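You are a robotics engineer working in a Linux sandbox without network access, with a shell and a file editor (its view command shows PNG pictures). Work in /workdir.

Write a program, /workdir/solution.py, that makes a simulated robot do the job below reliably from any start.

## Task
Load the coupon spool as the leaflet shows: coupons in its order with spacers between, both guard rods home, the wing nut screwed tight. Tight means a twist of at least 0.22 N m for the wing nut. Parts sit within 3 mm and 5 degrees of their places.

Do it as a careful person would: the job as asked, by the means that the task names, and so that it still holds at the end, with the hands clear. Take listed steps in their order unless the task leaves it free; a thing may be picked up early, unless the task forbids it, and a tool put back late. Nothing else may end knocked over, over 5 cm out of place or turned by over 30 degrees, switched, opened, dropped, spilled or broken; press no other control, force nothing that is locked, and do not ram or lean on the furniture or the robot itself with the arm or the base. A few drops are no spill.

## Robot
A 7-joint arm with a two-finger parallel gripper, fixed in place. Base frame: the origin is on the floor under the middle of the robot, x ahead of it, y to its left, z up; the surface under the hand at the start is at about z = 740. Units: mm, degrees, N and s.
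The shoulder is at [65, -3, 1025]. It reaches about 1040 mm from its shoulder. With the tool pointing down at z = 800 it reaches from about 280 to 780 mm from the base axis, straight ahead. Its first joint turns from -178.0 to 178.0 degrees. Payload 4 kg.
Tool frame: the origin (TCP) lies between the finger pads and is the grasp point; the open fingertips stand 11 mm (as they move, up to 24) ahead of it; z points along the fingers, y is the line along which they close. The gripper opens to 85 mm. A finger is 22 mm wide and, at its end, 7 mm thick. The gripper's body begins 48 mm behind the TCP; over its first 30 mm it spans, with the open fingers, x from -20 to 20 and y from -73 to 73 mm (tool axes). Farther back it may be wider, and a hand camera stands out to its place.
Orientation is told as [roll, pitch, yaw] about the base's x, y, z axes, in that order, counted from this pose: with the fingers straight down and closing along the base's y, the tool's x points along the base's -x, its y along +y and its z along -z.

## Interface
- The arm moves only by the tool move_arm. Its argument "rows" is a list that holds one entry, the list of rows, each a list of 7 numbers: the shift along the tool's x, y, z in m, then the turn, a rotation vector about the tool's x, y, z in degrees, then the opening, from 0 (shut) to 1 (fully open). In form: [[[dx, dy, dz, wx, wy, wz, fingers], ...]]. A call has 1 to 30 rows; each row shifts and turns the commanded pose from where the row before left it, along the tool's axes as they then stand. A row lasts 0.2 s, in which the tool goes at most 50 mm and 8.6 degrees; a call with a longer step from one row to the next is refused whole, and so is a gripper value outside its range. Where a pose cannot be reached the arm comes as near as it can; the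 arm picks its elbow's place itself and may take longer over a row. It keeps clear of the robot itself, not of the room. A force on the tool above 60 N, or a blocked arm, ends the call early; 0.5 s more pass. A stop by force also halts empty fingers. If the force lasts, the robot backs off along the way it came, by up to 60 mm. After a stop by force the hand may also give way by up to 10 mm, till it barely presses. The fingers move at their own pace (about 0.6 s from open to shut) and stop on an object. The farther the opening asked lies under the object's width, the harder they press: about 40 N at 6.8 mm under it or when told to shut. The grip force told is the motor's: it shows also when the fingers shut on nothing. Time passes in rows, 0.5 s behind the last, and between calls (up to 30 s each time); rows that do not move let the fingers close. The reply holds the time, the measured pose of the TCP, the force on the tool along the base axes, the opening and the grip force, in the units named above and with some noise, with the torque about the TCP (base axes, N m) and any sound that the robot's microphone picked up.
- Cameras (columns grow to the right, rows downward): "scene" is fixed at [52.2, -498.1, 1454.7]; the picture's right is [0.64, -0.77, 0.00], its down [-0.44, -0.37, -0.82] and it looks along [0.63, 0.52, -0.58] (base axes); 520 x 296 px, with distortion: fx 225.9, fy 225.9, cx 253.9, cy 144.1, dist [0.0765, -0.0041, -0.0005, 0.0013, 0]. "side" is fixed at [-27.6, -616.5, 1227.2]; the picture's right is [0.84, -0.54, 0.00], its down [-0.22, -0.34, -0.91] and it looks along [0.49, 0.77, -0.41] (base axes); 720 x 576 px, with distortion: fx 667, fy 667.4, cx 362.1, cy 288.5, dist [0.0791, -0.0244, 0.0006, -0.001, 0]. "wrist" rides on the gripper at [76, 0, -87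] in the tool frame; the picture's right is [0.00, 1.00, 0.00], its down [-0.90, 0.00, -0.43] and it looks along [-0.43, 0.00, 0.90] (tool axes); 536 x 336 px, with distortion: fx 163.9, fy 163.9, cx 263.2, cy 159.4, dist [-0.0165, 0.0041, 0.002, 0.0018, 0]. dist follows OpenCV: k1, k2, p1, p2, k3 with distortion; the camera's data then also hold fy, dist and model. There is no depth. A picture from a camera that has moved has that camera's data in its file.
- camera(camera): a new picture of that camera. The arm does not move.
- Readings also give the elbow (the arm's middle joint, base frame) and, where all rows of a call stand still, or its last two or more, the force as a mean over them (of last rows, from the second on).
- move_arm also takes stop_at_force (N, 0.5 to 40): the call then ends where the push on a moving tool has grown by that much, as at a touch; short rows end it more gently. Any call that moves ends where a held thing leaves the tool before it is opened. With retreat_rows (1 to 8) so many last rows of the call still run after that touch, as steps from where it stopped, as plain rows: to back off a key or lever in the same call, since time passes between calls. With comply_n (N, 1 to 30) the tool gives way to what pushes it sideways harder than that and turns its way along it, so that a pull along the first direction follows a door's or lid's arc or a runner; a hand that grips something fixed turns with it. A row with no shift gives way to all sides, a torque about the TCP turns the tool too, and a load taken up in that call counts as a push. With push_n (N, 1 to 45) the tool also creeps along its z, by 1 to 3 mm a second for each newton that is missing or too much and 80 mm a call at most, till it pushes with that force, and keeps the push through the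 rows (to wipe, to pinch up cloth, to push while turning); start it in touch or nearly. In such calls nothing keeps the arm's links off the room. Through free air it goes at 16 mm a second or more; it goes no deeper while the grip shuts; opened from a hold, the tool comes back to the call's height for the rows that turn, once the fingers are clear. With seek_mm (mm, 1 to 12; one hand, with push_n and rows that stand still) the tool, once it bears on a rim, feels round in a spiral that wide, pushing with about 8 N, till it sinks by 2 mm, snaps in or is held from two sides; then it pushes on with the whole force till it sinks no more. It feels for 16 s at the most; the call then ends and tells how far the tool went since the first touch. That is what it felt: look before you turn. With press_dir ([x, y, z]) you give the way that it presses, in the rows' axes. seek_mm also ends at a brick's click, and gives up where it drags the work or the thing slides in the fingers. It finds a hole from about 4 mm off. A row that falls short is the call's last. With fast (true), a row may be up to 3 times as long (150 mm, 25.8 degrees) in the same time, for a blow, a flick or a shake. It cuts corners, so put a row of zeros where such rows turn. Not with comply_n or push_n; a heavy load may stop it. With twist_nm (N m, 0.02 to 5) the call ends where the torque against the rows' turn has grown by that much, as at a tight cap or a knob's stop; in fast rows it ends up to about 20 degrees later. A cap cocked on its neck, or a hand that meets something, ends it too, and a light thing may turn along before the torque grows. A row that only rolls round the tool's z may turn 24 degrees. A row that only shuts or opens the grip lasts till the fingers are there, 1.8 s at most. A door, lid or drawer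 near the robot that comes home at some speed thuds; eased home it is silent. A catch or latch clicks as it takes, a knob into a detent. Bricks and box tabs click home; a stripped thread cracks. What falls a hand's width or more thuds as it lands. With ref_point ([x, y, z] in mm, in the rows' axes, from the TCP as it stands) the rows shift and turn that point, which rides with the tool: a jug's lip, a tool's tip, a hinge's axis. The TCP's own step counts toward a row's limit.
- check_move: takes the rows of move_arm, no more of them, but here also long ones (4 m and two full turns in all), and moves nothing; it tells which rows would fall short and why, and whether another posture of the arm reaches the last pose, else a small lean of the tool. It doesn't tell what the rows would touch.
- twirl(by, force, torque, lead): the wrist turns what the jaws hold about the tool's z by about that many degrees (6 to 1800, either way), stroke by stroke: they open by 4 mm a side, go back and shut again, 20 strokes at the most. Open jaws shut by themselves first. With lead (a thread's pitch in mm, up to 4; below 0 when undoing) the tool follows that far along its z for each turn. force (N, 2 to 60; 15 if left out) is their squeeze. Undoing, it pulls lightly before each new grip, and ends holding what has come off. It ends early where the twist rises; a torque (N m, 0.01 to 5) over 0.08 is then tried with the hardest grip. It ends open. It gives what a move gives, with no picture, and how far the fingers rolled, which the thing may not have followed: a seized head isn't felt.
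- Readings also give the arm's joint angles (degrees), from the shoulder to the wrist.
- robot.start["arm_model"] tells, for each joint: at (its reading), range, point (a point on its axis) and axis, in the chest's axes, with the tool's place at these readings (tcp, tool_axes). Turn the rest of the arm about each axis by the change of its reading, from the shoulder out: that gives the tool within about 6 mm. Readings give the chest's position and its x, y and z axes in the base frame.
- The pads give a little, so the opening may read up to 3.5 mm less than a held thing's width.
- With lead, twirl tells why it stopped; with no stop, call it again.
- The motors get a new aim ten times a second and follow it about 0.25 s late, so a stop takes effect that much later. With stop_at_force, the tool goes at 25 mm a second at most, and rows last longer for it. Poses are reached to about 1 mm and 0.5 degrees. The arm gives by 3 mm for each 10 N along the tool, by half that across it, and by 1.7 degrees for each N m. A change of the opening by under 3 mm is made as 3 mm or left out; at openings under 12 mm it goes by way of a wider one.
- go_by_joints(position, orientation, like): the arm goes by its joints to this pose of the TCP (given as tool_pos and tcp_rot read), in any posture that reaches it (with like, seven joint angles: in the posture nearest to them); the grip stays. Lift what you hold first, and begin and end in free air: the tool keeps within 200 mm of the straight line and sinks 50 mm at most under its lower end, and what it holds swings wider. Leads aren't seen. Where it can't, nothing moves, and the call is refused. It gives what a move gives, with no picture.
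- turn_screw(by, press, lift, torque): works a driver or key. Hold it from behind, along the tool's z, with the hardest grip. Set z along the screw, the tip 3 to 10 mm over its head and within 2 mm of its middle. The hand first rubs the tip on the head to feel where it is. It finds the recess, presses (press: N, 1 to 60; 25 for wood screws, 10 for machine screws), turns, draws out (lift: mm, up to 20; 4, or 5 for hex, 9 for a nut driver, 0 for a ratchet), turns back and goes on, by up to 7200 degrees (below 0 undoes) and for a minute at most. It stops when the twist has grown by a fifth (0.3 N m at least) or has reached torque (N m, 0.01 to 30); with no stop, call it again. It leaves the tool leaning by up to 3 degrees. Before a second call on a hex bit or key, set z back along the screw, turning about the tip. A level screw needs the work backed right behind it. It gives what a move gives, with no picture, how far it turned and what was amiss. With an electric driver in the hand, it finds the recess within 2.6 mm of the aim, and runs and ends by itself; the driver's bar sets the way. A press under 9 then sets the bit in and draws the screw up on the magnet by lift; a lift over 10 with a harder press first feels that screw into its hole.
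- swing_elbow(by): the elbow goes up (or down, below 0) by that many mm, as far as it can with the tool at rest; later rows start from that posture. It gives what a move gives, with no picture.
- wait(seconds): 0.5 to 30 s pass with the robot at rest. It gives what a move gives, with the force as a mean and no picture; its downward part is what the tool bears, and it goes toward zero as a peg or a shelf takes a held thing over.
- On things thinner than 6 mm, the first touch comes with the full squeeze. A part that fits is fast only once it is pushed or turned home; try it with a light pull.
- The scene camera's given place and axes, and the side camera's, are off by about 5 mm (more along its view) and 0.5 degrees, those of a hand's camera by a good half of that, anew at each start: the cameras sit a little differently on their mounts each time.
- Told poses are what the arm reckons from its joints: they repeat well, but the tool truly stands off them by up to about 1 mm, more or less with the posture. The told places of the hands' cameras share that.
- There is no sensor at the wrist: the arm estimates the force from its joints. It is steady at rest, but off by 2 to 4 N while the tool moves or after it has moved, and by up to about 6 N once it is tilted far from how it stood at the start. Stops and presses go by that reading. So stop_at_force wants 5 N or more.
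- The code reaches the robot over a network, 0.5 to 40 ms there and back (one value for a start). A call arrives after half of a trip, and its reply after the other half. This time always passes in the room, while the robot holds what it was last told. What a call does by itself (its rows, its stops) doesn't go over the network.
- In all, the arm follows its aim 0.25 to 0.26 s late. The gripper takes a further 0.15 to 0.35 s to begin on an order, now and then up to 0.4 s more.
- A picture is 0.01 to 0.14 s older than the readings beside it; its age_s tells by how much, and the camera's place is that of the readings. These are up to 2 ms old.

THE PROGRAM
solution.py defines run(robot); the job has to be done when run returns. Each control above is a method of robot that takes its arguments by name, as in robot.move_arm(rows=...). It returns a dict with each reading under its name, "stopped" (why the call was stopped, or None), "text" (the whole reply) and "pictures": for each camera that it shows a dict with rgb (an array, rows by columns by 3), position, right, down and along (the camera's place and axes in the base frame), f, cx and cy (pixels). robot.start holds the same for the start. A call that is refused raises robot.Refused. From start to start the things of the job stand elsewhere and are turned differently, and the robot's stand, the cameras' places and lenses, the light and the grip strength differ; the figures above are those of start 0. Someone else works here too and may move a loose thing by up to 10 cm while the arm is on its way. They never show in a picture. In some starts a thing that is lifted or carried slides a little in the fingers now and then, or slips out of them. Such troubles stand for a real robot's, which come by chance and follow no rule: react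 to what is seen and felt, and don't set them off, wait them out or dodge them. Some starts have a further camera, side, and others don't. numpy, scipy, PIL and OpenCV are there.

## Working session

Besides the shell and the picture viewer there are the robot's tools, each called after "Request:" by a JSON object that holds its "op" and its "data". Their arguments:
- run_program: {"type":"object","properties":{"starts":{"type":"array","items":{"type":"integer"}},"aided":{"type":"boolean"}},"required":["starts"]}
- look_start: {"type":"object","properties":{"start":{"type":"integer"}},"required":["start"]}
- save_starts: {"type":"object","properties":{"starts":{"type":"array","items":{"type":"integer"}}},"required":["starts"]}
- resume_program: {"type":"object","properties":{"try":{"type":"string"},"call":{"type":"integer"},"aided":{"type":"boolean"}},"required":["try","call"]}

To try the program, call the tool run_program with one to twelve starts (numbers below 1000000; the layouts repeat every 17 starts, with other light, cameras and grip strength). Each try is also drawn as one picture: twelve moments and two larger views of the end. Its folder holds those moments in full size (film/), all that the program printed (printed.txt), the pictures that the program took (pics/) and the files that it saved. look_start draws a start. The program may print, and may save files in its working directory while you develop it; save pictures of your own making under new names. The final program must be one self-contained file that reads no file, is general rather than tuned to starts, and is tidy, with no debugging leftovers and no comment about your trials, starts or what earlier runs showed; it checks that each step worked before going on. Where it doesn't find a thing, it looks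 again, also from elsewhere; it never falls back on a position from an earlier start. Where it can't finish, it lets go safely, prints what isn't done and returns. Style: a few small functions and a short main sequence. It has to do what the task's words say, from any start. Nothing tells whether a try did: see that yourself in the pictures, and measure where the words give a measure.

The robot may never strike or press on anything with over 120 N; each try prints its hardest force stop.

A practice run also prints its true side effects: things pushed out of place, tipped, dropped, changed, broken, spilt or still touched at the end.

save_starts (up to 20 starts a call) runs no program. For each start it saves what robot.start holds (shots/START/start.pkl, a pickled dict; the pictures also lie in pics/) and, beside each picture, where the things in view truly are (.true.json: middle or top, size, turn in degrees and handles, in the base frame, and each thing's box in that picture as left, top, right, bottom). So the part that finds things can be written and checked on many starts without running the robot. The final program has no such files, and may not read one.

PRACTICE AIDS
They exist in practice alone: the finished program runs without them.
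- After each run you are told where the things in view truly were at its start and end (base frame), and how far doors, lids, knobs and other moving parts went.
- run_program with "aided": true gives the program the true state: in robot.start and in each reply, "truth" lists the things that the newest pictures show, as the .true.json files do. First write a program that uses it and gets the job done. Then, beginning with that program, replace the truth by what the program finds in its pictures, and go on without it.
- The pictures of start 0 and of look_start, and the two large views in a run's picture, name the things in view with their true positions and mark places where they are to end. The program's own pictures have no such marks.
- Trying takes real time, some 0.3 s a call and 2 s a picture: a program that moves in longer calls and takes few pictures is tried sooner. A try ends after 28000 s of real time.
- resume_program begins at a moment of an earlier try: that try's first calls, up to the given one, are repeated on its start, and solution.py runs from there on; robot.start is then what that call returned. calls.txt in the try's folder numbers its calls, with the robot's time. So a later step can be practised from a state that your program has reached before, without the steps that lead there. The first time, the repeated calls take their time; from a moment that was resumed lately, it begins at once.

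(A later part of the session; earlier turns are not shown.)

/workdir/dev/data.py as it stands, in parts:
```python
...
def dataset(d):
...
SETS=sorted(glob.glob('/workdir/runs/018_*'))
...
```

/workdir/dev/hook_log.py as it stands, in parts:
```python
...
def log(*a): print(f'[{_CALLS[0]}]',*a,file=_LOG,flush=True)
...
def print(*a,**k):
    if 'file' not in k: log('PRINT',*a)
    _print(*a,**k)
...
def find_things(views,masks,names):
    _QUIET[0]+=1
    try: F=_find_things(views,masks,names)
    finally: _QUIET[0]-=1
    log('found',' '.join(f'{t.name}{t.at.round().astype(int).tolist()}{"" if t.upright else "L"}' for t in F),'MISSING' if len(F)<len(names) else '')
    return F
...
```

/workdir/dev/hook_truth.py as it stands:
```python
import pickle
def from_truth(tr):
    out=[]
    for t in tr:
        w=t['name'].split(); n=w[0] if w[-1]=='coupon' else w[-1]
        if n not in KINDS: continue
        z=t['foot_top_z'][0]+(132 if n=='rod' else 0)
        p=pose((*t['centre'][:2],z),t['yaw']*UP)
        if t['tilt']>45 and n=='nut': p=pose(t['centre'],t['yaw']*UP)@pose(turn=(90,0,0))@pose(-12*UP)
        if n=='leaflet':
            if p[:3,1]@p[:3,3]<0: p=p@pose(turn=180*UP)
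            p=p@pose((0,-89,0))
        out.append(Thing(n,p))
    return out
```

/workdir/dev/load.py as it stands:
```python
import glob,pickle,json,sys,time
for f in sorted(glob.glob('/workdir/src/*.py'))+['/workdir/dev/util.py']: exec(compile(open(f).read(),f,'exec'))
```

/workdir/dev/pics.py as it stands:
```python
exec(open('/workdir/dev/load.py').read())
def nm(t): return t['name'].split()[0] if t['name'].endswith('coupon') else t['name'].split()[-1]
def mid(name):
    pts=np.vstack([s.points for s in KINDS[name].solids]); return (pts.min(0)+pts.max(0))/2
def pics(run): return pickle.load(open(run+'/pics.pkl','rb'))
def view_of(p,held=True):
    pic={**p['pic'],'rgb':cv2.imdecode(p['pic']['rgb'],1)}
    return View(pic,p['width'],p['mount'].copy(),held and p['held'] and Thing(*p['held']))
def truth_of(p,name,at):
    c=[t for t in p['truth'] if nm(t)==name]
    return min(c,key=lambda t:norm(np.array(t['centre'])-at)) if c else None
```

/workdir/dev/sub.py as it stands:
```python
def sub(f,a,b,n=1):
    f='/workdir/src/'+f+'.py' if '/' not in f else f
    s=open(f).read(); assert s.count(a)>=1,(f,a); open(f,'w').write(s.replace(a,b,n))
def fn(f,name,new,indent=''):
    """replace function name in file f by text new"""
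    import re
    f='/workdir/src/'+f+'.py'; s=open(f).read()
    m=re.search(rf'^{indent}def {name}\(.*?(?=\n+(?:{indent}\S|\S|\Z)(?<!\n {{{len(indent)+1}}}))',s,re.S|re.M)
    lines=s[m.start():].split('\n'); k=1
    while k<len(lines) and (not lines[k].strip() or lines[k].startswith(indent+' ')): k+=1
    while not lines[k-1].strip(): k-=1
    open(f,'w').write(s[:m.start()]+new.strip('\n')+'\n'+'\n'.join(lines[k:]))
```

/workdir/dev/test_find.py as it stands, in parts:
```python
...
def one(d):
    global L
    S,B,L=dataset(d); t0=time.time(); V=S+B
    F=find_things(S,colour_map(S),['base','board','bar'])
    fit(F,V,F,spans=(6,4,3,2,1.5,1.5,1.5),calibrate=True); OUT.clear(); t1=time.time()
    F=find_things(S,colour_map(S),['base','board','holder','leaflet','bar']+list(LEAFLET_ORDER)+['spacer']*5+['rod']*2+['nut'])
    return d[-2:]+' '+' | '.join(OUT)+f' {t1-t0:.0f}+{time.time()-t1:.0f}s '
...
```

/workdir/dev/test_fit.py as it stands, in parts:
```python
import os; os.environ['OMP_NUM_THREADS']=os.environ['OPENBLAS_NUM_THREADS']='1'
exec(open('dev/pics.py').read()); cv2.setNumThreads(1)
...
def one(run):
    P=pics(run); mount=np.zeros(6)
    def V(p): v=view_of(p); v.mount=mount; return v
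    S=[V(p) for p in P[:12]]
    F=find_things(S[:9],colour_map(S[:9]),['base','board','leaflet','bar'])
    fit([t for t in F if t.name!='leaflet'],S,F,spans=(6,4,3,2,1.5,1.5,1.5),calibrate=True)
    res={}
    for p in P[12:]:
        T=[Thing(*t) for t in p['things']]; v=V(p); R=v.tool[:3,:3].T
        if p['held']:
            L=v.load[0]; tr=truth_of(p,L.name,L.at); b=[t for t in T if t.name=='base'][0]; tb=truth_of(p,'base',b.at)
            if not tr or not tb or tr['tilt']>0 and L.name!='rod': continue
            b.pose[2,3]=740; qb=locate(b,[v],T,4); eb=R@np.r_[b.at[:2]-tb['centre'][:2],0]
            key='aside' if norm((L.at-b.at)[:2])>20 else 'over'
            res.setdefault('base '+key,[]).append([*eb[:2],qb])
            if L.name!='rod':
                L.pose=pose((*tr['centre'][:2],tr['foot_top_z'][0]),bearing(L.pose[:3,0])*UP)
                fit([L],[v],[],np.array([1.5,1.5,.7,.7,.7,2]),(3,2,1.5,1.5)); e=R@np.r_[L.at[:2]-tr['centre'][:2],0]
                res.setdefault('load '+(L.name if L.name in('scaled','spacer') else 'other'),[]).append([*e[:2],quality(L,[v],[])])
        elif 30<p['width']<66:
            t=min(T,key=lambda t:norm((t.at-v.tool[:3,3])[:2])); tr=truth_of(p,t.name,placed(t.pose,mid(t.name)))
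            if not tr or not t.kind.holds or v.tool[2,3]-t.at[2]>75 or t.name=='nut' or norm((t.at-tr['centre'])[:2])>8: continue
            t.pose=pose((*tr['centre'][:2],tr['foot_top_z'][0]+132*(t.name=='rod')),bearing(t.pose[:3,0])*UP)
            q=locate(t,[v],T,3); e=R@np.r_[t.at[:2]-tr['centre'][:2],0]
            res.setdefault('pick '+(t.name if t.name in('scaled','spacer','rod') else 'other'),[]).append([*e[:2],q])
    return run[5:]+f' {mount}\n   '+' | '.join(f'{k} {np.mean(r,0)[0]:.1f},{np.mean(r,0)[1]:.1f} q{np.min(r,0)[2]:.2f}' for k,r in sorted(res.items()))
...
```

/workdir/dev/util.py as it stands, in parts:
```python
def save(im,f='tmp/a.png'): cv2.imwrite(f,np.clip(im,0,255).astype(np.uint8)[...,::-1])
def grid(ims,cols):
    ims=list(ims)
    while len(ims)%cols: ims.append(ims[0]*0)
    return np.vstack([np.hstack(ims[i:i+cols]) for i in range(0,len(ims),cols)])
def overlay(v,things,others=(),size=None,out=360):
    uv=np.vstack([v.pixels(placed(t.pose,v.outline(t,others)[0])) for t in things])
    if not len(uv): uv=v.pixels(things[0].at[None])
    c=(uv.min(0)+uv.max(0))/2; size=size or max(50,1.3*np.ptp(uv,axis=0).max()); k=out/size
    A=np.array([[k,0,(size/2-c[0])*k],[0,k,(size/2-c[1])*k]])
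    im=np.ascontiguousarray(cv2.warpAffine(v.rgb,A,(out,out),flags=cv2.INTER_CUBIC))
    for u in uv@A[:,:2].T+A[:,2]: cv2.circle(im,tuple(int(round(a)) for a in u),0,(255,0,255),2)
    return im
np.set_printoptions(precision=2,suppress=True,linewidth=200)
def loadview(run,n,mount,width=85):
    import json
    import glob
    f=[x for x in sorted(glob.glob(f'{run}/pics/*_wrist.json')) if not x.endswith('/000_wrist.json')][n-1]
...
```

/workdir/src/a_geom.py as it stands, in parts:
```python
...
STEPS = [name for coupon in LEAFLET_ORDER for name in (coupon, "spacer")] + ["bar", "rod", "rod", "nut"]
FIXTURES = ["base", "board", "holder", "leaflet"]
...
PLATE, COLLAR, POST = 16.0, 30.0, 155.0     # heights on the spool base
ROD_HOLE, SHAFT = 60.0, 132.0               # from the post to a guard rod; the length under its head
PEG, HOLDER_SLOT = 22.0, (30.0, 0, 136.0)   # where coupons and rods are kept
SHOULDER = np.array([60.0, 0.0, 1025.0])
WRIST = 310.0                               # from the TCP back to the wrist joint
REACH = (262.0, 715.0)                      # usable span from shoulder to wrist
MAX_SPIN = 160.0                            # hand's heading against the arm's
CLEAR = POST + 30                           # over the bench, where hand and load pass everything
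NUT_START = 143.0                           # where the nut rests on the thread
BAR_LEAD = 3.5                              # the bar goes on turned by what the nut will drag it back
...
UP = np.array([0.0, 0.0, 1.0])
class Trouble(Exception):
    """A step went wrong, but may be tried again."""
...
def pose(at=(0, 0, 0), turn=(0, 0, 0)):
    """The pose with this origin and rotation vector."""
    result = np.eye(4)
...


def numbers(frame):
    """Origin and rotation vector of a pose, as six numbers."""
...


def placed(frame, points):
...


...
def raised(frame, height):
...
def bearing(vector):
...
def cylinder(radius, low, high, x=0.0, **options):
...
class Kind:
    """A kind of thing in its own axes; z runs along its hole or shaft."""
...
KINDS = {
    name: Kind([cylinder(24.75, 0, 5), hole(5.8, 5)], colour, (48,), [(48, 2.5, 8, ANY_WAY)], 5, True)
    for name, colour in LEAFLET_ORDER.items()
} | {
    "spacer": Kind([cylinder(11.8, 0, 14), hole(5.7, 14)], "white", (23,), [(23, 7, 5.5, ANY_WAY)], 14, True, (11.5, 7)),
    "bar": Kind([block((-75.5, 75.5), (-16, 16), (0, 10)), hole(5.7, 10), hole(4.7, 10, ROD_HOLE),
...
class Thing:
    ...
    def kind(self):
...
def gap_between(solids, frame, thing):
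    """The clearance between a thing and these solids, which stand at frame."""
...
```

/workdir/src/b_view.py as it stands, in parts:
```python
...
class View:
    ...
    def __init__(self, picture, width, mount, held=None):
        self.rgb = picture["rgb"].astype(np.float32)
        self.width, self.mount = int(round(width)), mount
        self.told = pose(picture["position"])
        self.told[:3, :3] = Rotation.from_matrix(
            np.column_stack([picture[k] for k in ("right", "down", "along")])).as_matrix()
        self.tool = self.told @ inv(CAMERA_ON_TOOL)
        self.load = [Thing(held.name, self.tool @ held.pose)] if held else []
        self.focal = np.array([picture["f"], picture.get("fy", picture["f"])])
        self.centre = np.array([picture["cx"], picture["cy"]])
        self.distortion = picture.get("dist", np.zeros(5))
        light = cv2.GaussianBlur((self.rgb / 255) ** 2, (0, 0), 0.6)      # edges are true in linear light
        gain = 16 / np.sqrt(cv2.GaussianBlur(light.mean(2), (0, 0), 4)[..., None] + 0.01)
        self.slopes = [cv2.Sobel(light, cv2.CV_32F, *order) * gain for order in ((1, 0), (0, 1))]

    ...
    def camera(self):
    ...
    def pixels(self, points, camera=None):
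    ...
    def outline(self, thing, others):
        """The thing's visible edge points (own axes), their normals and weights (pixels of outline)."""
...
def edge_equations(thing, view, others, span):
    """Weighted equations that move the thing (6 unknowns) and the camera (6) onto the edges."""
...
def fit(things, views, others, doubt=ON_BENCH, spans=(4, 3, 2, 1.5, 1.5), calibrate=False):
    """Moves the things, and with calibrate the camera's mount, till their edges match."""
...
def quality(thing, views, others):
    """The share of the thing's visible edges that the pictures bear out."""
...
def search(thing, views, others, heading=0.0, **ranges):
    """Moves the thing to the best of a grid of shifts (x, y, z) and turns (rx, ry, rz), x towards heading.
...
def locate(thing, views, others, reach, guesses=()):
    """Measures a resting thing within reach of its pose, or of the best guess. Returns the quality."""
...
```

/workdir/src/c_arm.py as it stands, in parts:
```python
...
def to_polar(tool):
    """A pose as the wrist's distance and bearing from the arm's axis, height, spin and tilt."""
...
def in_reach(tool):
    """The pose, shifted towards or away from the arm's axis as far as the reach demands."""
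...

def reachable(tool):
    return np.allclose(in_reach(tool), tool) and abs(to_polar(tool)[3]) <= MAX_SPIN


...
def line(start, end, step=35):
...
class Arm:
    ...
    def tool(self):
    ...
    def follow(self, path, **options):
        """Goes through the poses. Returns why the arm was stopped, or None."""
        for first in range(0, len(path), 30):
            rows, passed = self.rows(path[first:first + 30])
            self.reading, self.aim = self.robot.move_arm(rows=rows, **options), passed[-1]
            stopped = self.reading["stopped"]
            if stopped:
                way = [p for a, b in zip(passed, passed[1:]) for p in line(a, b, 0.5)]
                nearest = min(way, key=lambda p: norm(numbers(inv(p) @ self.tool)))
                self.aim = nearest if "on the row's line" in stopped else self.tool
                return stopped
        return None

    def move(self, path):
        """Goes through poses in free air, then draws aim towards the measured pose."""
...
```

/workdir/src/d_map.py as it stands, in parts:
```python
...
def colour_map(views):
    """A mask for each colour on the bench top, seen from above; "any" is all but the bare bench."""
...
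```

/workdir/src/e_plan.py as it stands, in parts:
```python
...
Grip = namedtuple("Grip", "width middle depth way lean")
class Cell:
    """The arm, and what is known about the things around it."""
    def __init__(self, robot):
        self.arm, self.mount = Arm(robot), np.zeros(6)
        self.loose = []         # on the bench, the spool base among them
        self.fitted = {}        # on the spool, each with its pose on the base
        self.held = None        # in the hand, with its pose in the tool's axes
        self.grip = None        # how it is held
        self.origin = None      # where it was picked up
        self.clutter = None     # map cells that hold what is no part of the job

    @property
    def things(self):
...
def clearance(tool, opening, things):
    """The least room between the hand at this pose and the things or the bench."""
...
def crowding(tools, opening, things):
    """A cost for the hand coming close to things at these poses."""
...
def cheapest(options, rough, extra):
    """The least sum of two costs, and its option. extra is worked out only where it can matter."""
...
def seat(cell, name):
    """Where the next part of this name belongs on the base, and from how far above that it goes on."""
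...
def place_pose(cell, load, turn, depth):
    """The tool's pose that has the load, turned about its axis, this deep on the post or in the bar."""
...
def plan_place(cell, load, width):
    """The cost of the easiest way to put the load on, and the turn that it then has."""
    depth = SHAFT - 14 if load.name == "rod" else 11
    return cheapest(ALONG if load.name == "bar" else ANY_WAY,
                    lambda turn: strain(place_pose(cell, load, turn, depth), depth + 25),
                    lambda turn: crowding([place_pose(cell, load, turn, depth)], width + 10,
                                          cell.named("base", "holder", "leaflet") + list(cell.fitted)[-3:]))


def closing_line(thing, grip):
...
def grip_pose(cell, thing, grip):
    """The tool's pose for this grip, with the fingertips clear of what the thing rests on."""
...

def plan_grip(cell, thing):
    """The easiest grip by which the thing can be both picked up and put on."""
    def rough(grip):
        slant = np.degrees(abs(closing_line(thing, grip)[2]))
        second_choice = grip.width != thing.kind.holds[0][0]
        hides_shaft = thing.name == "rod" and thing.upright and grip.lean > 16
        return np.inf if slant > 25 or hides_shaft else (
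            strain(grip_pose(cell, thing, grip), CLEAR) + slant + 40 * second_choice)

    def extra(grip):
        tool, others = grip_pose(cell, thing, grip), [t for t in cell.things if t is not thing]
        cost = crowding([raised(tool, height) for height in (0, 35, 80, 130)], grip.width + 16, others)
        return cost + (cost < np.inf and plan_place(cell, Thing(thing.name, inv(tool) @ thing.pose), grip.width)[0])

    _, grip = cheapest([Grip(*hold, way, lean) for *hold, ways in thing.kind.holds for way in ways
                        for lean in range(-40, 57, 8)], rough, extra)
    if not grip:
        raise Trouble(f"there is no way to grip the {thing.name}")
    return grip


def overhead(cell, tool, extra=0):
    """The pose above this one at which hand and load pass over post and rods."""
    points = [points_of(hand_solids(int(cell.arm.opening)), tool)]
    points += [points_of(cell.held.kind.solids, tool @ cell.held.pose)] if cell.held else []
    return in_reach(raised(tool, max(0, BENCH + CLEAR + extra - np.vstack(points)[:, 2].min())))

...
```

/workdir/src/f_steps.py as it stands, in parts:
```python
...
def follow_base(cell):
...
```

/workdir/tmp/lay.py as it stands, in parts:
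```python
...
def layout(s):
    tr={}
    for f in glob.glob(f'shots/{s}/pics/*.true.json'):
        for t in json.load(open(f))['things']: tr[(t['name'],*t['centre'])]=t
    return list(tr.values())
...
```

```bash
cd /workdir; cat dev/data.py; grep -n "rod" runs/022_start4/log.txt | grep -v found | head -40; python3 - <<'E'
exec(open('dev/pics.py').read())
P=pics('runs/022_start4')
for p in P:
    if p['truth']:
        r=[t for t in p['truth'] if nm(t)=='rod']
        if r: print(r[0]); break
E
```

```text
exec(open('/workdir/dev/load.py').read()); exec(open('/workdir/dev/hook_truth.py').read())
def dataset(d):
    pics,tr0=pickle.load(open(d+'/log.pkl','rb')); mount=np.zeros(6); tr={}
    if isinstance(pics[0],dict): pics=[(p['tag'],p['pic'],p['width'],None) for p in pics]
    for T in [tr0]+[p[3] or [] for p in pics]:
        for t in T: tr[(t['name'],*np.round(np.array(t['centre'])/8))if t['name'] in('spool spacer','guard rod') else t['name']]=t
    L=[]
    for t in from_truth(tr.values()):
        if not any(o.name==t.name and norm(o.at-t.at)<8 for o in L): L.append(t)
    return [View(p,w,mount) for g,p,w,_ in pics if g=='survey'],[View(p,w,mount) for g,p,w,_ in pics if g=='base'],L
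SETS=sorted(glob.glob('/workdir/runs/018_*'))
def show(t): return np.clip(128+np.dstack([t[...,0]*110+t[...,1]*55+t[...,2]*40,t[...,0]*110-t[...,1]*55+t[...,2]*40,t[...,0]*110-t[...,2]*80]),0,255)[::-1,::-1]
392:[239] > fit_part rod False
393:[239] > pick rod
394:[239] > plan_grip rod
397:[241]   q rod 0.81 at [697.78 209.78 876.  ] tilt 0.0 yaw -64.5 err [ 2.78  0.78 -0.  ] true tilt 1 yaw 116.0 
400:[243]   q rod 0.69 at [697.57 210.   876.  ] tilt 0.0 yaw -65.2 err [ 2.57  1.   -0.  ] true tilt 1 yaw 116.0 
401:[243]   q rod 0.03 at [683.65 216.45 748.  ] tilt 90.0 yaw 82.9 err [-68.9   14.62 -70.02] true tilt 1 yaw 116.0 
402:[243]   q rod 0.03 at [683.65 216.45 748.  ] tilt 90.0 yaw 82.9 err [-68.9   14.62 -70.02] true tilt 1 yaw 116.0 
403:[243]   q rod 0.92 at [695.52 209.1  869.  ] tilt 1.5 yaw -65.3 err [-0.95  0.2  -6.98] true tilt 1 yaw 116.0 
404:[243]   q rod 0.92 at [695.52 209.1  869.  ] tilt 1.5 yaw -65.3 err [-0.95  0.2  -6.98] true tilt 1 yaw 116.0 
413:[249]   q rod 0.92 at [ 485.23  338.23 1057.82] tilt 1.5 yaw -47.9 err [-1.14 -0.   -6.16] true tilt 1 yaw 133.0 HELD
428:[257]   q rod 0.83 at [ 486.31  338.38 1057.41] tilt 2.8 yaw -47.5 err [-0.45 -0.1  -5.52] true tilt 3 yaw 134.0 HELD
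443:[265]   q rod 0.84 at [ 484.67  340.29 1057.46] tilt 2.5 yaw -47.9 err [-0.83  0.2  -4.48] true tilt 2 yaw 134.0 HELD
456:[272] > confirm rod
460:[274]   q rod 0.79 at [529.25 340.62 874.99] tilt 0.9 yaw -122.2 err [-0.65 -0.28 -2.  ] true tilt 1 yaw 133.0 
462:[274] > fit_part rod False
463:[274] > pick rod
464:[274] > plan_grip rod
467:[276]   q rod 0.83 at [723.84 155.86 876.  ] tilt 0.0 yaw -65.1 err [ 2.84  0.86 -0.  ] true tilt 1 yaw 116.0 
470:[278]   q rod 0.70 at [723.53 155.81 876.  ] tilt 0.0 yaw -65.8 err [ 2.53  0.81 -0.  ] true tilt 1 yaw 116.0 
471:[278]   q rod 0.05 at [709.67 162.93 748.  ] tilt 90.0 yaw 83.7 err [-68.97  14.32 -70.  ] true tilt 1 yaw 116.0 
472:[278]   q rod 0.05 at [709.67 162.93 748.  ] tilt 90.0 yaw 83.7 err [-68.97  14.32 -70.  ] true tilt 1 yaw 116.0 
473:[278]   q rod 0.91 at [721.53 154.98 868.05] tilt 0.6 yaw -66.5 err [ 0.33  0.6  -7.95] true tilt 1 yaw 116.0 
474:[278]   q rod 0.91 at [721.53 154.98 868.05] tilt 0.6 yaw -66.5 err [ 0.33  0.6  -7.95] true tilt 1 yaw 116.0 
483:[284]   q rod 0.93 at [ 552.51  510.02 1058.41] tilt 1.9 yaw -32.8 err [-0.76 -0.85 -6.56] true tilt 2 yaw 149.0 HELD
496:[291] > confirm rod
500:[293]   q rod 0.79 at [592.02 443.51 874.98] tilt 0.4 yaw -122.0 err [ 0.04  0.06 -3.01] true tilt 1 yaw 147.0 
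{'name': 'guard rod', 'centre': [695.0, 209.0, 818.0], 'size': [16.0, 16.0, 148.0], 'yaw': 116.0, 'tilt': 1, 'foot_top_z': [744.0, 892.0]}
```

```bash
cd /workdir; python3 - <<'E'
exec(open('dev/pics.py').read())
ims=[]
for run,calls in (('runs/022_start4',(241,243,249,278)),):
  P=pics(run)
  for p in P:
    if p['call'] in calls:
        v=view_of(p); T=[Thing(*t) for t in p['things']]
        if p['held']: r=v.load[0]
        else: r=min([t for t in T if t.name=='rod'],key=lambda t:norm((t.at-v.tool[:3,3])[:2]))
        tr=truth_of(p,'rod',r.at); print(tr, v.tool[:3,3], v.camera[:3,3])
        r.pose=pose((*tr['centre'][:2],tr['foot_top_z'][1]-16))
        c=v.pixels((r.at+[0,0,0])[None])[0]; size=70;out=420;k=out/size
        A=np.array([[k,0,(size/2-c[0])*k],[0,k,(size/2-c[1])*k]])
        im=np.ascontiguousarray(cv2.warpAffine(255*(v.rgb/255)**0.6,A,(out,out),flags=cv2.INTER_CUBIC))
        uv=v.pixels(placed(r.pose,v.outline(r,[])[0]))
        for u in uv@A[:,:2].T+A[:,2]: cv2.circle(im,tuple(int(round(a)) for a in u),0,(255,0,255),2)
        ims.append(im)
save(grid(ims,4))
E
```

```text
{'name': 'guard rod', 'centre': [695.0, 209.0, 818.0], 'size': [16.0, 16.0, 148.0], 'yaw': 116.0, 'tilt': 1, 'foot_top_z': [744.0, 892.0]} [692.3  209.09 946.63] [ 740.14  222.98 1052.43]
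{'name': 'guard rod', 'centre': [695.0, 209.0, 818.0], 'size': [16.0, 16.0, 148.0], 'yaw': 116.0, 'tilt': 1, 'foot_top_z': [744.0, 892.0]} [693.25 209.47 936.22] [ 741.49  223.78 1041.79]
{'name': 'guard rod', 'centre': [485.0, 339.0, 1006.0], 'size': [16.0, 16.0, 148.0], 'yaw': 133.0, 'tilt': 1, 'foot_top_z': [932.0, 1080.0]} [ 482.05  336.19 1085.27] [ 524.45  361.43 1191.29]
{'name': 'guard rod', 'centre': [721.0, 155.0, 818.0], 'size': [16.0, 16.0, 148.0], 'yaw': 116.0, 'tilt': 1, 'foot_top_z': [744.0, 892.0]} [719.93 155.47 936.04] [ 768.13  169.18 1041.7 ]
```

View /workdir/tmp/a.png

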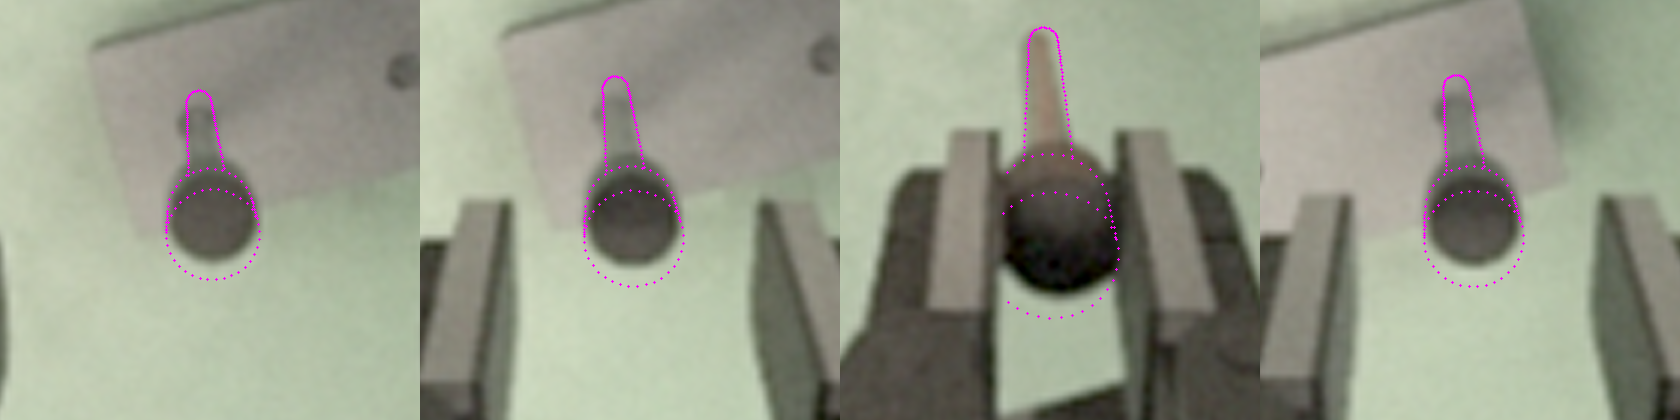

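```bash
cd /workdir; ls runs/022_start4/film runs/022_start4/pics | head -30; python3 - <<'E'
exec(open('dev/pics.py').read())
import glob,json
ims=[]
for f in sorted(glob.glob('shots/*/pics/*side.true.json')):
    tr=json.load(open(f)); 
    tr=tr if isinstance(tr,list) else tr.get('things',tr)
    im=cv2.imread(f.replace('.true.json','.png'))[...,::-1]
    for t in tr:
        if 'rod' in t['name'] and 'holder' not in t['name'] and 'box' in t:
            l,tp,r,b=t['box']; ims.append((b-tp,f,t['box'],im))
ims.sort(key=lambda x:-x[0]); out=[]
for h,f,(l,tp,r,b),im in ims[:4]:
    print(h,f,l,tp,r,b)
    c=np.array([(l+r)/2,tp+16]);size=50;k=400/size
    A=np.array([[k,0,(size/2-c[0])*k],[0,k,(size/2-c[1])*k]])
    out.append(cv2.warpAffine(255*(im/255.)**.7,A,(400,400),flags=cv2.INTER_CUBIC))
save(grid(out,4))
E
```

```text
runs/022_start4/film:
00_0s.png
01_43s.png
02_85s.png
03_113s.png
04_160s.png
05_230s.png
06_320s.png
07_443s.png
08_609s.png
09_712s.png
10_832s.png
11_953s.png

runs/022_start4/pics:
000_scene.json
000_scene.png
000_side.json
000_side.png
000_wrist.json
000_wrist.png
002_wrist.json
002_wrist.png
005_wrist.json
005_wrist.png
008_wrist.json
008_wrist.png
012_wrist.json
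012_wrist.png
015_wrist.json
130 shots/11/pics/000_side.true.json 534 353 563 483
120 shots/11/pics/000_side.true.json 497 330 521 450
112 shots/12/pics/000_side.true.json 557 315 586 427
104 shots/4/pics/000_side.true.json 599 351 634 455
```

View /workdir/tmp/a.png

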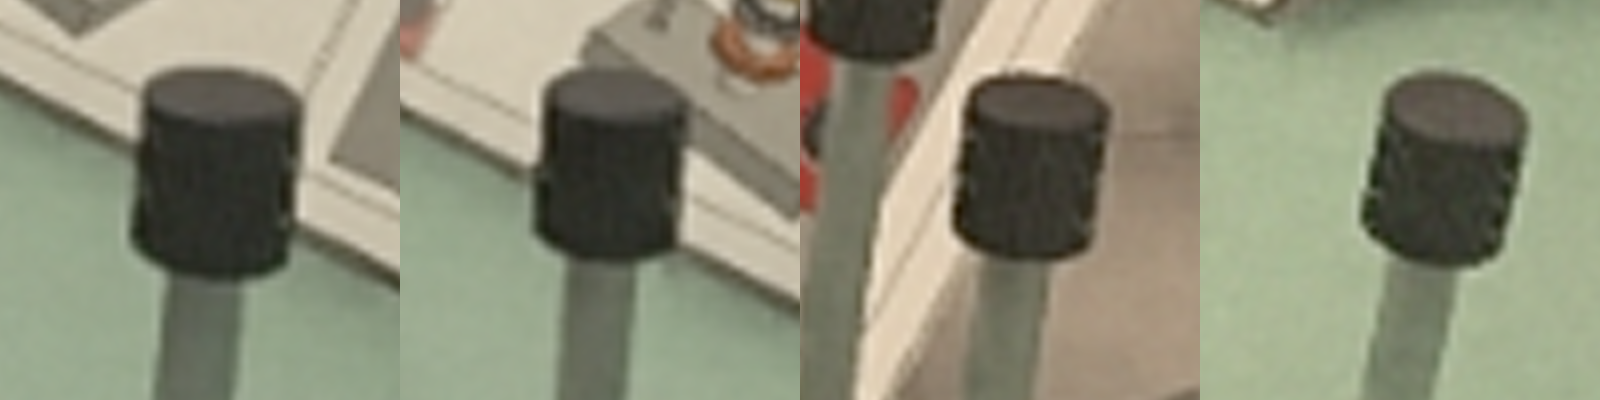

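```bash
cd /workdir; cat > dev/test_rod.py <<'E'
import os; os.environ['OMP_NUM_THREADS']=os.environ['OPENBLAS_NUM_THREADS']='1'
exec(open('dev/pics.py').read()); cv2.setNumThreads(1)
KINDS['head']=Kind([cylinder(7.9,0,16)],'black',(17,))
for run in sys.argv[1:]:
    P=pics(run); mount=np.zeros(6)
    def V(p): v=view_of(p); v.mount=mount; return v
    S=[V(p) for p in P[:12]]
    F=find_things(S[:9],colour_map(S[:9]),['base','board','leaflet','bar'])
    fit([t for t in F if t.name!='leaflet'],S,F,spans=(6,4,3,2,1.5,1.5,1.5),calibrate=True)
    rods=[]
    for p in P[:12]:
        for t in p['truth']:
            if nm(t)=='rod' and all(norm(np.subtract(t['centre'],r['centre']))>10 for r in rods): rods.append(t)
    for tr in rods:
        at=np.r_[tr['centre'][:2],876.]
        ps=[p for p in P if any(nm(t)=='rod' and norm(np.subtract(t['centre'],tr['centre']))<1.5 for t in p['truth'] or []) and norm(p['pic']['position']-at)<400 and not p['held']]
        vs=[V(p) for p in ps[:25]]
        h=Thing('head',pose(at)); fit([h],vs,[],np.array([8,8,8,.01,.01,.01]),(3,3,2,2,1.5,1.5))
        print(run,tr['centre'],tr['tilt'],tr['yaw'],len(vs),'head',h.at-at,quality(h,vs,[]))
        for v in vs:
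            g=Thing('head',pose(at)); q=locate(g,[v],[],3)
            if q>.6 and norm(v.camera[:3,3]-at)<260: print('    cam',(v.camera[:3,3]-at).round(),'err',(g.at-at)[:2],round(q,2))
E
python3 dev/test_rod.py runs/022_start4 runs/022_start1 runs/022_start3
```

```text
runs/022_start4 [695.0, 209.0, 818.0] 1 116.0 25 head [ 2.03  0.56 -1.78] 0.9078033088146572
    cam [-56.  57. 154.] err [1.02 1.11] 0.99
runs/022_start4 [721.0, 155.0, 818.0] 1 116.0 25 head [ 2.23  0.22 -2.48] 0.9960976106719885
    cam [-82. 111. 154.] err [0.9  1.97] 0.99
runs/022_start1 [754.0, 272.0, 818.0] 1 108.0 25 head [ 1.58 -0.76 -2.54] 0.9882560021488344
    cam [-51.  58. 156.] err [0.94 0.3 ] 0.99
    cam [  20. -131.  155.] err [ 1.71 -3.25] 0.99
runs/022_start1 [772.0, 215.0, 818.0] 1 108.0 25 head [ 1.81 -0.9  -2.43] 0.9777933202875593
    cam [-69. 115. 156.] err [0.85 0.99] 0.99
    cam [  2. -74. 155.] err [ 1.55 -2.35] 0.95
runs/022_start3 [597.0, 279.0, 818.0] 1 163.0 25 head [ 1.95  1.24 -1.13] 0.9287171481368016
runs/022_start3 [654.0, 262.0, 818.0] 1 163.0 25 head [ 2.73  0.87 -1.73] 0.9921438911322858
```

```bash
cd /workdir; python3 - <<'E'
s=open('dev/test_rod.py').read()
s=s[:s.index("        h=Thing('head'")]+'''        for L in (16,18,20):
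            KINDS['head']=Kind([cylinder(7.9,16-L,16)],'black',(17,))
            h=Thing('head',pose(at+[2,0,0])); fit([h],vs,[],np.array([8,8,8,.01,.01,.01]),(3,3,2,2,1.5,1.5))
            res=np.concatenate([edge_equations(h,v,[],1.5)[1] for v in vs])
            print(run,L,'head',h.at-at,round(quality(h,vs,[]),3),round(res.std(),3))
'''
open('dev/test_rod.py','w').write(s)
E
python3 dev/test_rod.py runs/022_start4 runs/022_start1 runs/022_start3 runs/022_start0
```

```text
runs/022_start4 16 head [ 2.04  0.57 -1.76] 0.909 0.307
runs/022_start4 18 head [ 2.34  0.07 -1.55] 0.812 0.334
runs/022_start4 20 head [2.36 0.2  1.27] 0.701 0.304
runs/022_start4 16 head [ 2.24  0.22 -2.49] 0.996 0.214
runs/022_start4 18 head [ 2.16  0.35 -0.48] 0.937 0.229
runs/022_start4 20 head [2.19 0.26 1.48] 0.902 0.224
runs/022_start1 16 head [ 1.59 -0.76 -2.54] 0.988 0.254
runs/022_start1 18 head [ 1.57 -0.58 -1.78] 0.867 0.302
runs/022_start1 20 head [ 1.29  0.02 -0.36] 0.676 0.305
runs/022_start1 16 head [ 1.82 -0.9  -2.43] 0.978 0.236
runs/022_start1 18 head [ 1.8  -0.82 -1.94] 0.859 0.279
runs/022_start1 20 head [ 1.76 -0.58 -1.88] 0.675 0.28
runs/022_start3 16 head [ 1.95  1.24 -1.13] 0.93 0.259
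runs/022_start3 18 head [ 2.32  0.7  -0.83] 0.917 0.292
runs/022_start3 20 head [ 2.05  1.09 -0.92] 0.763 0.234
runs/022_start3 16 head [ 2.73  0.87 -1.73] 0.992 0.095
runs/022_start3 18 head [ 2.73  0.94 -1.23] 0.979 0.146
runs/022_start3 20 head [ 2.79  0.97 -1.4 ] 0.871 0.171
runs/022_start0 16 head [ 1.5  -0.28 -1.54] 0.941 0.195
runs/022_start0 18 head [ 1.45 -0.53 -0.62] 0.884 0.25
runs/022_start0 20 head [ 1.48 -0.3  -1.21] 0.769 0.204
runs/022_start0 16 head [ 0.67 -0.31 -1.51] 0.929 0.237
runs/022_start0 18 head [ 0.62 -0.5  -0.84] 0.91 0.262
runs/022_start0 20 head [ 0.66 -0.34 -1.13] 0.794 0.227
```

```bash
cd /workdir; cp -r src old/src_v22
python3 - <<'E'
exec(open('/workdir/dev/sub.py').read())
sub('a_geom','ROD_HOLE, SHAFT = 60.0, 132.0 ','ROD_HOLE, SHAFT = 60.0, 130.0 ')
sub('a_geom','(30.0, 0, 136.0)','(30.0, 0, 134.0)')
sub('a_geom','WRIST = 310.0                               # from the TCP back to the wrist joint\n','UPPER_ARM, FOREARM, WRIST = 420.8, 314.4, 310.0     # from the shoulder to elbow, wrist joint and TCP\n')
fn('c_arm','reachable','''
def wrist_joints(tool):
    """The last three joint angles at this pose, with the elbow over the line from shoulder to wrist."""
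    wrist = placed(tool, -WRIST * UP) - SHOULDER
    span = norm(wrist)
    pitch = np.arccos(wrist[2] / span) + np.arccos((span ** 2 + FOREARM ** 2 - UPPER_ARM ** 2) / (2 * span * FOREARM))
    forearm = pose(turn=bearing(wrist) * UP) @ pose(turn=(0, np.degrees(pitch), 0))
    return Rotation.from_matrix((forearm.T @ tool @ pose(turn=180 * UP))[:3, :3]).as_euler("ZYZ", degrees=True)


def reachable(tool):
    if not np.allclose(in_reach(tool), tool) or abs(to_polar(tool)[3]) > MAX_SPIN:
        return False
    swivel, bend, roll = wrist_joints(tool)
    return abs(swivel) < 130 and 14 < bend < 110 and abs(roll) < MAX_SPIN
''')
E
python3 - <<'E'
exec(open('/workdir/dev/load.py').read())
import re
errs=[]
for l in list(open('/workdir/runs/022_start1/log.txt'))+list(open('/workdir/runs/022_start4/log.txt')):
    m=re.search(r'mv \d+ .*?\[(.*?)\] \[(.*?)\] F.* j \[(.*?)\]',l)
    if m:
        p,r,j=(np.array(eval(m.group(k))) for k in (1,2,3))
        T=pose(p); T[:3,:3]=Rotation.from_euler('xyz',r,degrees=True).as_matrix()*[-1,1,-1]
        if norm(placed(T,-WRIST*UP)-SHOULDER)<730: errs.append([j[2],*(wrist_joints(T)-j[4:]),*j[4:]])
E=np.array(errs); print(len(E)); 
for lo,hi in ((0,5),(5,15),(15,30),(30,180)):
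    k=(abs(E[:,0])>=lo)&(abs(E[:,0])<hi); print(lo,hi,k.sum(),np.percentile(abs(E[k,1:4]),[50,95],axis=0).ravel() if k.any() else '')
print(E[:,4:].min(0),E[:,4:].max(0))
E
```

```text
566
0 5 163 [ 2.12  0.24  9.04  5.18  0.53 44.67]
5 15 273 [  5.35   0.32   8.21  11.97   0.71 127.01]
15 30 117 [ 13.03   0.84 154.95  46.41   3.45 297.97]
30 180 13 [ 17.36   2.27  18.97  21.76   3.35 173.11]
[ -35.   20. -148.] [ 33. 118. 101.]
```

```bash
cd /workdir; python3 - <<'E'
exec(open('/workdir/dev/load.py').read())
import re
errs=[]
for l in list(open('/workdir/runs/022_start1/log.txt'))+list(open('/workdir/runs/022_start4/log.txt')):
    m=re.search(r'mv \d+ .*?\[(.*?)\] \[(.*?)\] F.* j \[(.*?)\]',l)
    if m:
        p,r,j=(np.array(eval(m.group(k))) for k in (1,2,3))
        T=pose(p); T[:3,:3]=Rotation.from_euler('xyz',r,degrees=True).as_matrix()*[-1,1,-1]
        if norm(placed(T,-WRIST*UP)-SHOULDER)<730: errs.append([j[2],*(wrist_joints(T)),*j[4:],to_polar(T)[3]])
E=np.array(errs); print(E[::30].round())
E
```

```text
[[ -15.    0.   55.   -0.   -7.   55.    9.    0.]
 [  11.    0.   32.    1.  -13.   33.   11.   -1.]
 [   7.    0.   78.    5.   -5.   79.   -2.   -5.]
 [   7.    0.   71.   -1.   -5.   71.    4.    0.]
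 [   7.   -0.   61.   -0.   -6.   61.    5.    0.]
 [   8.    0.   68.   -1.   -6.   68.    5.    1.]
 [   0.    1.   57.   -0.   -1.   57.    1.    0.]
 [ -16.   -0.   54.   -1.   -7.   54.   10.    1.]
 [  32.    0.   56.    0.  -15.   58.   12.   -0.]
 [   9.    2.   83.    6.   -9.   83.   -2.   -6.]
 [   3.    1.   67.   -8.   -4.   67.   10.    8.]
 [   2.    0.   77.   -8.   -2.   77.    9.    7.]
 [  -3.    0.   78.   -6.    2.   78.    5.    6.]
 [   2.    0.   49.    9.   -2.   49.   -7.   -9.]
 [   4.   -4.   64.   15.    2.   64.  -13.  -13.]
 [   4.   -1.   66.    8.   -2.   66.   -6.   -7.]
 [ -16.   -0.   77.  -81.   13.   78.   75.   81.]
 [  22.   -0.   77.  100.  -17.   78.  -91. -100.]
 [   7.   -0.   76.   24.   -6.   76.  -21.  -24.]]
```

```bash
cd /workdir; python3 - <<'E'
exec(open('/workdir/dev/sub.py').read())
# ---- arm
sub('c_arm','''                self.aim = nearest if "on the row's line" in stopped else self.tool
                return stopped
''','''                self.aim = nearest if "on the row's line" in stopped else self.tool
                if "left the tool" in stopped:
                    raise Trouble("the part slipped out of the fingers")
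                return stopped
''')
# ---- planning
sub('e_plan','''        self.clutter = None     # map cells that hold what is no part of the job
''','''        self.clutter = None     # map cells that hold what is no part of the job
        self.failed = []        # poses of the tool at which something went wrong
''')
fn('e_plan','strain','''
def strain(cell, tool, rise):
    """A cost for how awkward the pose is for the arm, which must also reach rise above it."""
    if not (reachable(tool) and reachable(raised(tool, rise))):
        return np.inf
    _, _, _, spin, _, lean, _ = to_polar(tool)
    failures = sum(norm((tool - failed)[:2, 3]) < 60 and norm(numbers(inv(failed) @ tool)[3:]) < 20
                   for failed in cell.failed)
    return max(lean, -1.3 * lean) + abs(spin) / 20 + 20 * failures
''')
sub('e_plan','lambda turn: strain(place_pose(','lambda turn: strain(cell, place_pose(')
fn('e_plan','plan_grip','''
def plan_grip(cell, thing):
    """The easiest grip by which the thing can be both picked up and put on."""
    def rough(grip):
        slant = np.degrees(abs(closing_line(thing, grip)[2]))
        second_choice = grip.width != thing.kind.holds[0][0]
        hides_shaft = thing.name == "rod" and thing.upright and not -8 <= grip.lean <= 16
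        return np.inf if slant > 25 or hides_shaft else (
            strain(cell, grip_pose(cell, thing, grip), LIFT) + slant + 40 * second_choice)

    def extra(grip):
        tool, others = grip_pose(cell, thing, grip), [t for t in cell.things if t is not thing]
        load, top = Thing(thing.name, inv(tool) @ thing.pose), in_reach(raised(tool, CLEAR))
        way_out = line(raised(tool, LIFT), top, 60)[:-1]
        if not reachable(top) or min(gap_between(thing.kind.solids, p @ load.pose, t)
                                     for p in way_out for t in others) < 5:
            return np.inf
        cost = crowding([tool, raised(tool, LIFT)] + way_out, grip.width + 16, others) + norm((top - tool)[:2, 3]) / 3
        return cost + (cost < np.inf and plan_place(cell, load, grip.width)[0])

    _, grip = cheapest([Grip(*hold, way, lean) for *hold, ways in thing.kind.holds for way in ways
                        for lean in range(-40, 57, 8)], rough, extra)
    if not grip:
        raise Trouble(f"there is no way to grip the {thing.name}")
    return grip
''')
sub('a_geom','''NUT_START = 143.0 ''','''LIFT = 45.0                                 # straight up, till a part is free of its peg or holder
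NUT_START = 143.0 ''')
E
cat dev/hook_truth.py | head -30
cat > dev/test_plan.py <<'E'
import os; os.environ['OMP_NUM_THREADS']=os.environ['OPENBLAS_NUM_THREADS']='1'
exec(open('dev/data.py').read())
from multiprocessing import Pool
class R: start=dict(tool_pos=[300,300,1080],tcp_rot=[0,0,0],width=85)
def one(d):
    S,B,L=dataset(d); t0=time.time()
    F=find_things(S,colour_map(S),FIXTURES+STEPS)
    pickle.dump([(t.name,t.pose) for t in F],open(f'tmp/layout{int(d.split("start")[1])%17}.pkl','wb'))
if __name__=='__main__':
    with Pool(2) as p: p.map(one,SETS+sorted(glob.glob('runs/006_*')))
E
ls -d runs/018_* runs/006_*; time python3 dev/test_plan.py; ls tmp/layout*
```

```text
import pickle
def from_truth(tr):
    out=[]
    for t in tr:
        w=t['name'].split(); n=w[0] if w[-1]=='coupon' else w[-1]
        if n not in KINDS: continue
        z=t['foot_top_z'][0]+(132 if n=='rod' else 0)
        p=pose((*t['centre'][:2],z),t['yaw']*UP)
        if t['tilt']>45 and n=='nut': p=pose(t['centre'],t['yaw']*UP)@pose(turn=(90,0,0))@pose(-12*UP)
        if n=='leaflet':
            if p[:3,1]@p[:3,3]<0: p=p@pose(turn=180*UP)
            p=p@pose((0,-89,0))
        out.append(Thing(n,p))
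    return out
runs/006_start18
runs/006_start19
runs/006_start20
runs/006_start21
runs/006_start22
runs/006_start23
runs/018_start24
runs/018_start25
runs/018_start26
runs/018_start27
runs/018_start28
runs/018_start29
runs/018_start30
runs/018_start31
runs/018_start32
runs/018_start33
runs/018_start34
tmp/layout0.pkl
tmp/layout1.pkl
tmp/layout10.pkl
tmp/layout11.pkl
tmp/layout12.pkl
tmp/layout13.pkl
tmp/layout14.pkl
tmp/layout15.pkl
tmp/layout16.pkl
tmp/layout2.pkl
tmp/layout3.pkl
tmp/layout4.pkl
tmp/layout5.pkl
tmp/layout6.pkl
tmp/layout7.pkl
tmp/layout8.pkl
tmp/layout9.pkl
real	1m27.660s
user	2m41.622s
sys	0m3.202s
```

```bash
cd /workdir; sed -i "s/(132 if n=='rod'/(SHAFT if n=='rod'/" dev/hook_truth.py; sed -i "s/+132\*(t.name=='rod')/+SHAFT*(t.name=='rod')/" dev/test_fit.py; sed -i "s/\['base','board','bar'\])/['base','board','leaflet','bar']); F=[t for t in F if t.name!='leaflet']/" dev/test_find.py; python3 dev/test_find.py
cat > dev/test_plan.py <<'E'
import os; os.environ['OMP_NUM_THREADS']=os.environ['OPENBLAS_NUM_THREADS']='1'
exec(open('dev/load.py').read())
from multiprocessing import Pool
class R: start=dict(tool_pos=[300,300,1080],tcp_rot=[0,0,0],width=85)
def layout(k):
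    cell=Cell(R); cell.loose=[Thing(*t) for t in pickle.load(open(f'/workdir/tmp/layout{k}.pkl','rb'))]; return cell
def advance(cell,t):
    cell.loose.remove(t); cell.fitted[t]=seat(cell,t.name)[0]; follow_base(cell)
def describe(cell,t):
    try: g=plan_grip(cell,t)
    except Trouble: return f'{t.name[:3]} FAIL@{t.at.round()}'
    tool=grip_pose(cell,t,g); load=Thing(t.name,inv(tool)@t.pose); c,turn=plan_place(cell,load,g.width)
    a,b=to_polar(tool),to_polar(place_pose(cell,load,turn,0))
    room=clearance(tool,g.width+16,[o for o in cell.things if o is not t]); pull=norm((in_reach(raised(tool,CLEAR))-tool)[:2,3])
    if g.lean==0 and abs(a[3])<50 and room>8 and abs(b[3])<50 and pull<1: return ''
    return f'{t.name[:3]} L{g.lean}/{b[5]:.0f} s{a[3]:.0f}/{b[3]:.0f}'+(f' room{room:.0f}' if room<8 else '')+(f' pull{pull:.0f}' if pull>1 else '')+(' W' if g.width==44 else '')
def one(k):
    cell=layout(k); out=[]; t0=time.time()
    for n in STEPS:
        c=[t for t in cell.loose if t.name==n]
        if not c: out.append(n+' MISSING'); break
        t=min(c,key=lambda t:norm(t.at-SHOULDER)); out.append(describe(cell,t)); advance(cell,t)
    return f'{k}: '+' | '.join(filter(None,out))+f' {time.time()-t0:.0f}s'
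if __name__=='__main__':
    with Pool(2) as p:
        for r in p.map(one,range(17)): print(r)
E
python3 dev/test_plan.py
```

```text
24 hol 61,q86 e2/0 | lea 50,q90 e? | nut 82,q78 e2/1 | sca 75,q65,45,q29,41,q29 e3 5+8s 
25 boa 82,q61,50,q51,48,q49 e2 | hol 64,q63,55,q31,53,q34 e1/0 | lea 43,q75 e? | nut 72,q68 e6/14 5+8s 
26 hol 64,q87 e1/1 | lea 39,q89 e3/0 | nut 74,q91 e1/0 5+8s 
27 hol 65,q64,54,q33,53,q16 e1/0 | lea 41,q61,40,q42,38,q43 e2/0 | nut 84,q71 e1/5 | sca 93,q65,57,q26,50,q22 e1 5+9s 
28 hol 83,q80 e0/-0 | lea 36,q58,35,q35,34,q61 e9/0 | nut 84,q77 e1/1 5+8s 
29 hol 68,q81 e0/0 | lea 40,q90 e4/0 | nut 86,q69 e0/-1 | sca 76,q64,47,q30,38,q24 e1 5+8s 
30 boa 88,q72 e3 | hol 58,q75 e2/1 | lea 44,q62,43,q38,41,q38 e4/0 | nut 73,q71 e2/-4 | sca 58,q65,41,q72 e2 5+8s 
31 hol 63,q82 e1/0 | lea 43,q67 e? | nut 74,q49,62,q93 e1/0 6+9s 
32 hol 63,q76 e1/-0 | lea 35,q75 e3/-0 | nut 77,q82 e2/-1 | rod q89 e3 6+8s 
33 hol 69,q79 e0/0 | lea 42,q84 e3/-0 | nut 80,q78 e1/2 5+8s 
34 hol 88,q80 e1/1 | lea 49,q53,46,q45,45,q39 e2/0 | nut 77,q75 e1/3 6+8s 
18 hol 60,q85 e? | lea 47,q77 e? | nut 77,q86 e0/-0 5+8s 
19 hol 88,q74 e2/0 | lea 46,q82 e? | nut 71,q72 e2/2 6+8s 
20 hol 73,q75 e1/-0 | lea 47,q77 e? | nut 86,q73 e1/-3 | sca 94,q59,40,q30,39,q26 e0 5+8s 
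21 boa 89,q63,55,q39,53,q35 e1 | hol 65,q78 e? | lea 50,q92 e? | nut 92,q71 e1/-1 6+8s 
22 hol 56,q85 e? | lea 43,q93 e? | nut 86,q75 e0/0 | sca 79,q60,52,q36,30,q34 e1 6+8s 
23 hol 68,q64,59,q43,54,q26 e? | lea 50,q54,47,q52,46,q51 e1/0 | nut 83,q69 e1/-2 5+8s 
0: spa L-8/-8 s-2/-2 | spa L-8/-8 s-0/-2 | spa L-8/-8 s-1/-2 | spa L0/89 s22/126 | spa L0/0 s-146/-2 room4 | bar L0/0 s83/73 | nut L0/0 s-6/-2 room8 14s
1: sca L8/8 s-2/1 pull16 | alu L0/-0 s-7/1 pull8 | bar L0/0 s-84/16 | rod L16/15 s-3/1 pull29 | rod L16/16 s-0/11 pull32 6s
2: sca L8/8 s0/1 pull19 | bar L0/0 s87/-14 | rod L8/8 s0/-3 pull20 | rod L8/8 s7/-3 pull40 | nut MISSING 7s
3: spa L-8/-8 s1/-3 | rod L0/-0 s7/-6 pull41 8s
4: sca L0/-0 s-5/-5 pull9 | rod L8/7 s8/-5 pull11 | rod L16/17 s-4/4 | nut L0/-0 s-17/-5 pull23 10s
5: bar L0/-0 s68/84 | rod L16/14 s-0/-5 pull11 | rod L16/18 s6/-0 pull44 4s
6: spa L-8/-8 s12/2 | sca L0/-0 s5/2 pull13 | spa L-8/-8 s-15/2 | spa L-8/-8 s5/2 | nut L8/8 s-4/2 7s
7: sca L24/24 s18/7 | coa L8/8 s-10/6 pull21 | alu L8/8 s-2/6 | bar L0/0 s-57/5 | rod L0/-0 s-3/4 pull48 | rod L16/16 s2/0 13s
8: sca L0/0 s-6/1 pull3 | bar L0/-0 s71/-59 | rod L8/7 s-2/2 pull20 | rod L16/18 s2/-9 | nut L-32/56 s-141/56 W 8s
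9: bar L0/-0 s66/15 | rod L8/7 s3/-1 pull25 | rod L16/16 s7/10 | nut L0/96 s53/-106 pull30 W 8s
10: spa L0/0 s-51/3 | rod L0/-0 s7/-1 pull3 | rod L0/0 s1/-1 pull14 | nut L0/0 s-91/3 room6 W 6s
11: bar L0/0 s82/58 | nut L0/0 s25/-2 room6 5s
12: sca L8/8 s6/2 pull35 | alu L0/0 s1/2 pull18 | bar L0/0 s87/-13 | rod L16/16 s8/-2 | rod L8/8 s1/-2 pull27 11s
13: spa L-8/-8 s-4/-1 | bar L8/8 s-105/-51 | rod L0/-1 s-5/-1 pull8 | rod L0/1 s5/-10 pull16 6s
14: sca L0/-0 s2/-2 pull28 | bar L0/-0 s64/73 | rod L8/6 s-1/1 pull44 | rod L8/10 s2/4 pull45 | nut L-32/64 s54/104 W 9s
15: sca L8/8 s8/-5 | rod L8/7 s3/8 pull26 | rod L8/8 s-2/-10 pull42 | nut L0/88 s100/102 W 9s
16: sca L8/8 s15/0 pull33 | coa L0/0 s5/0 pull5 | alu L0/0 s-3/0 pull3 | bar L0/0 s-31/60 | rod L8/6 s-1/2 | rod L16/17 s3/8 11s
```

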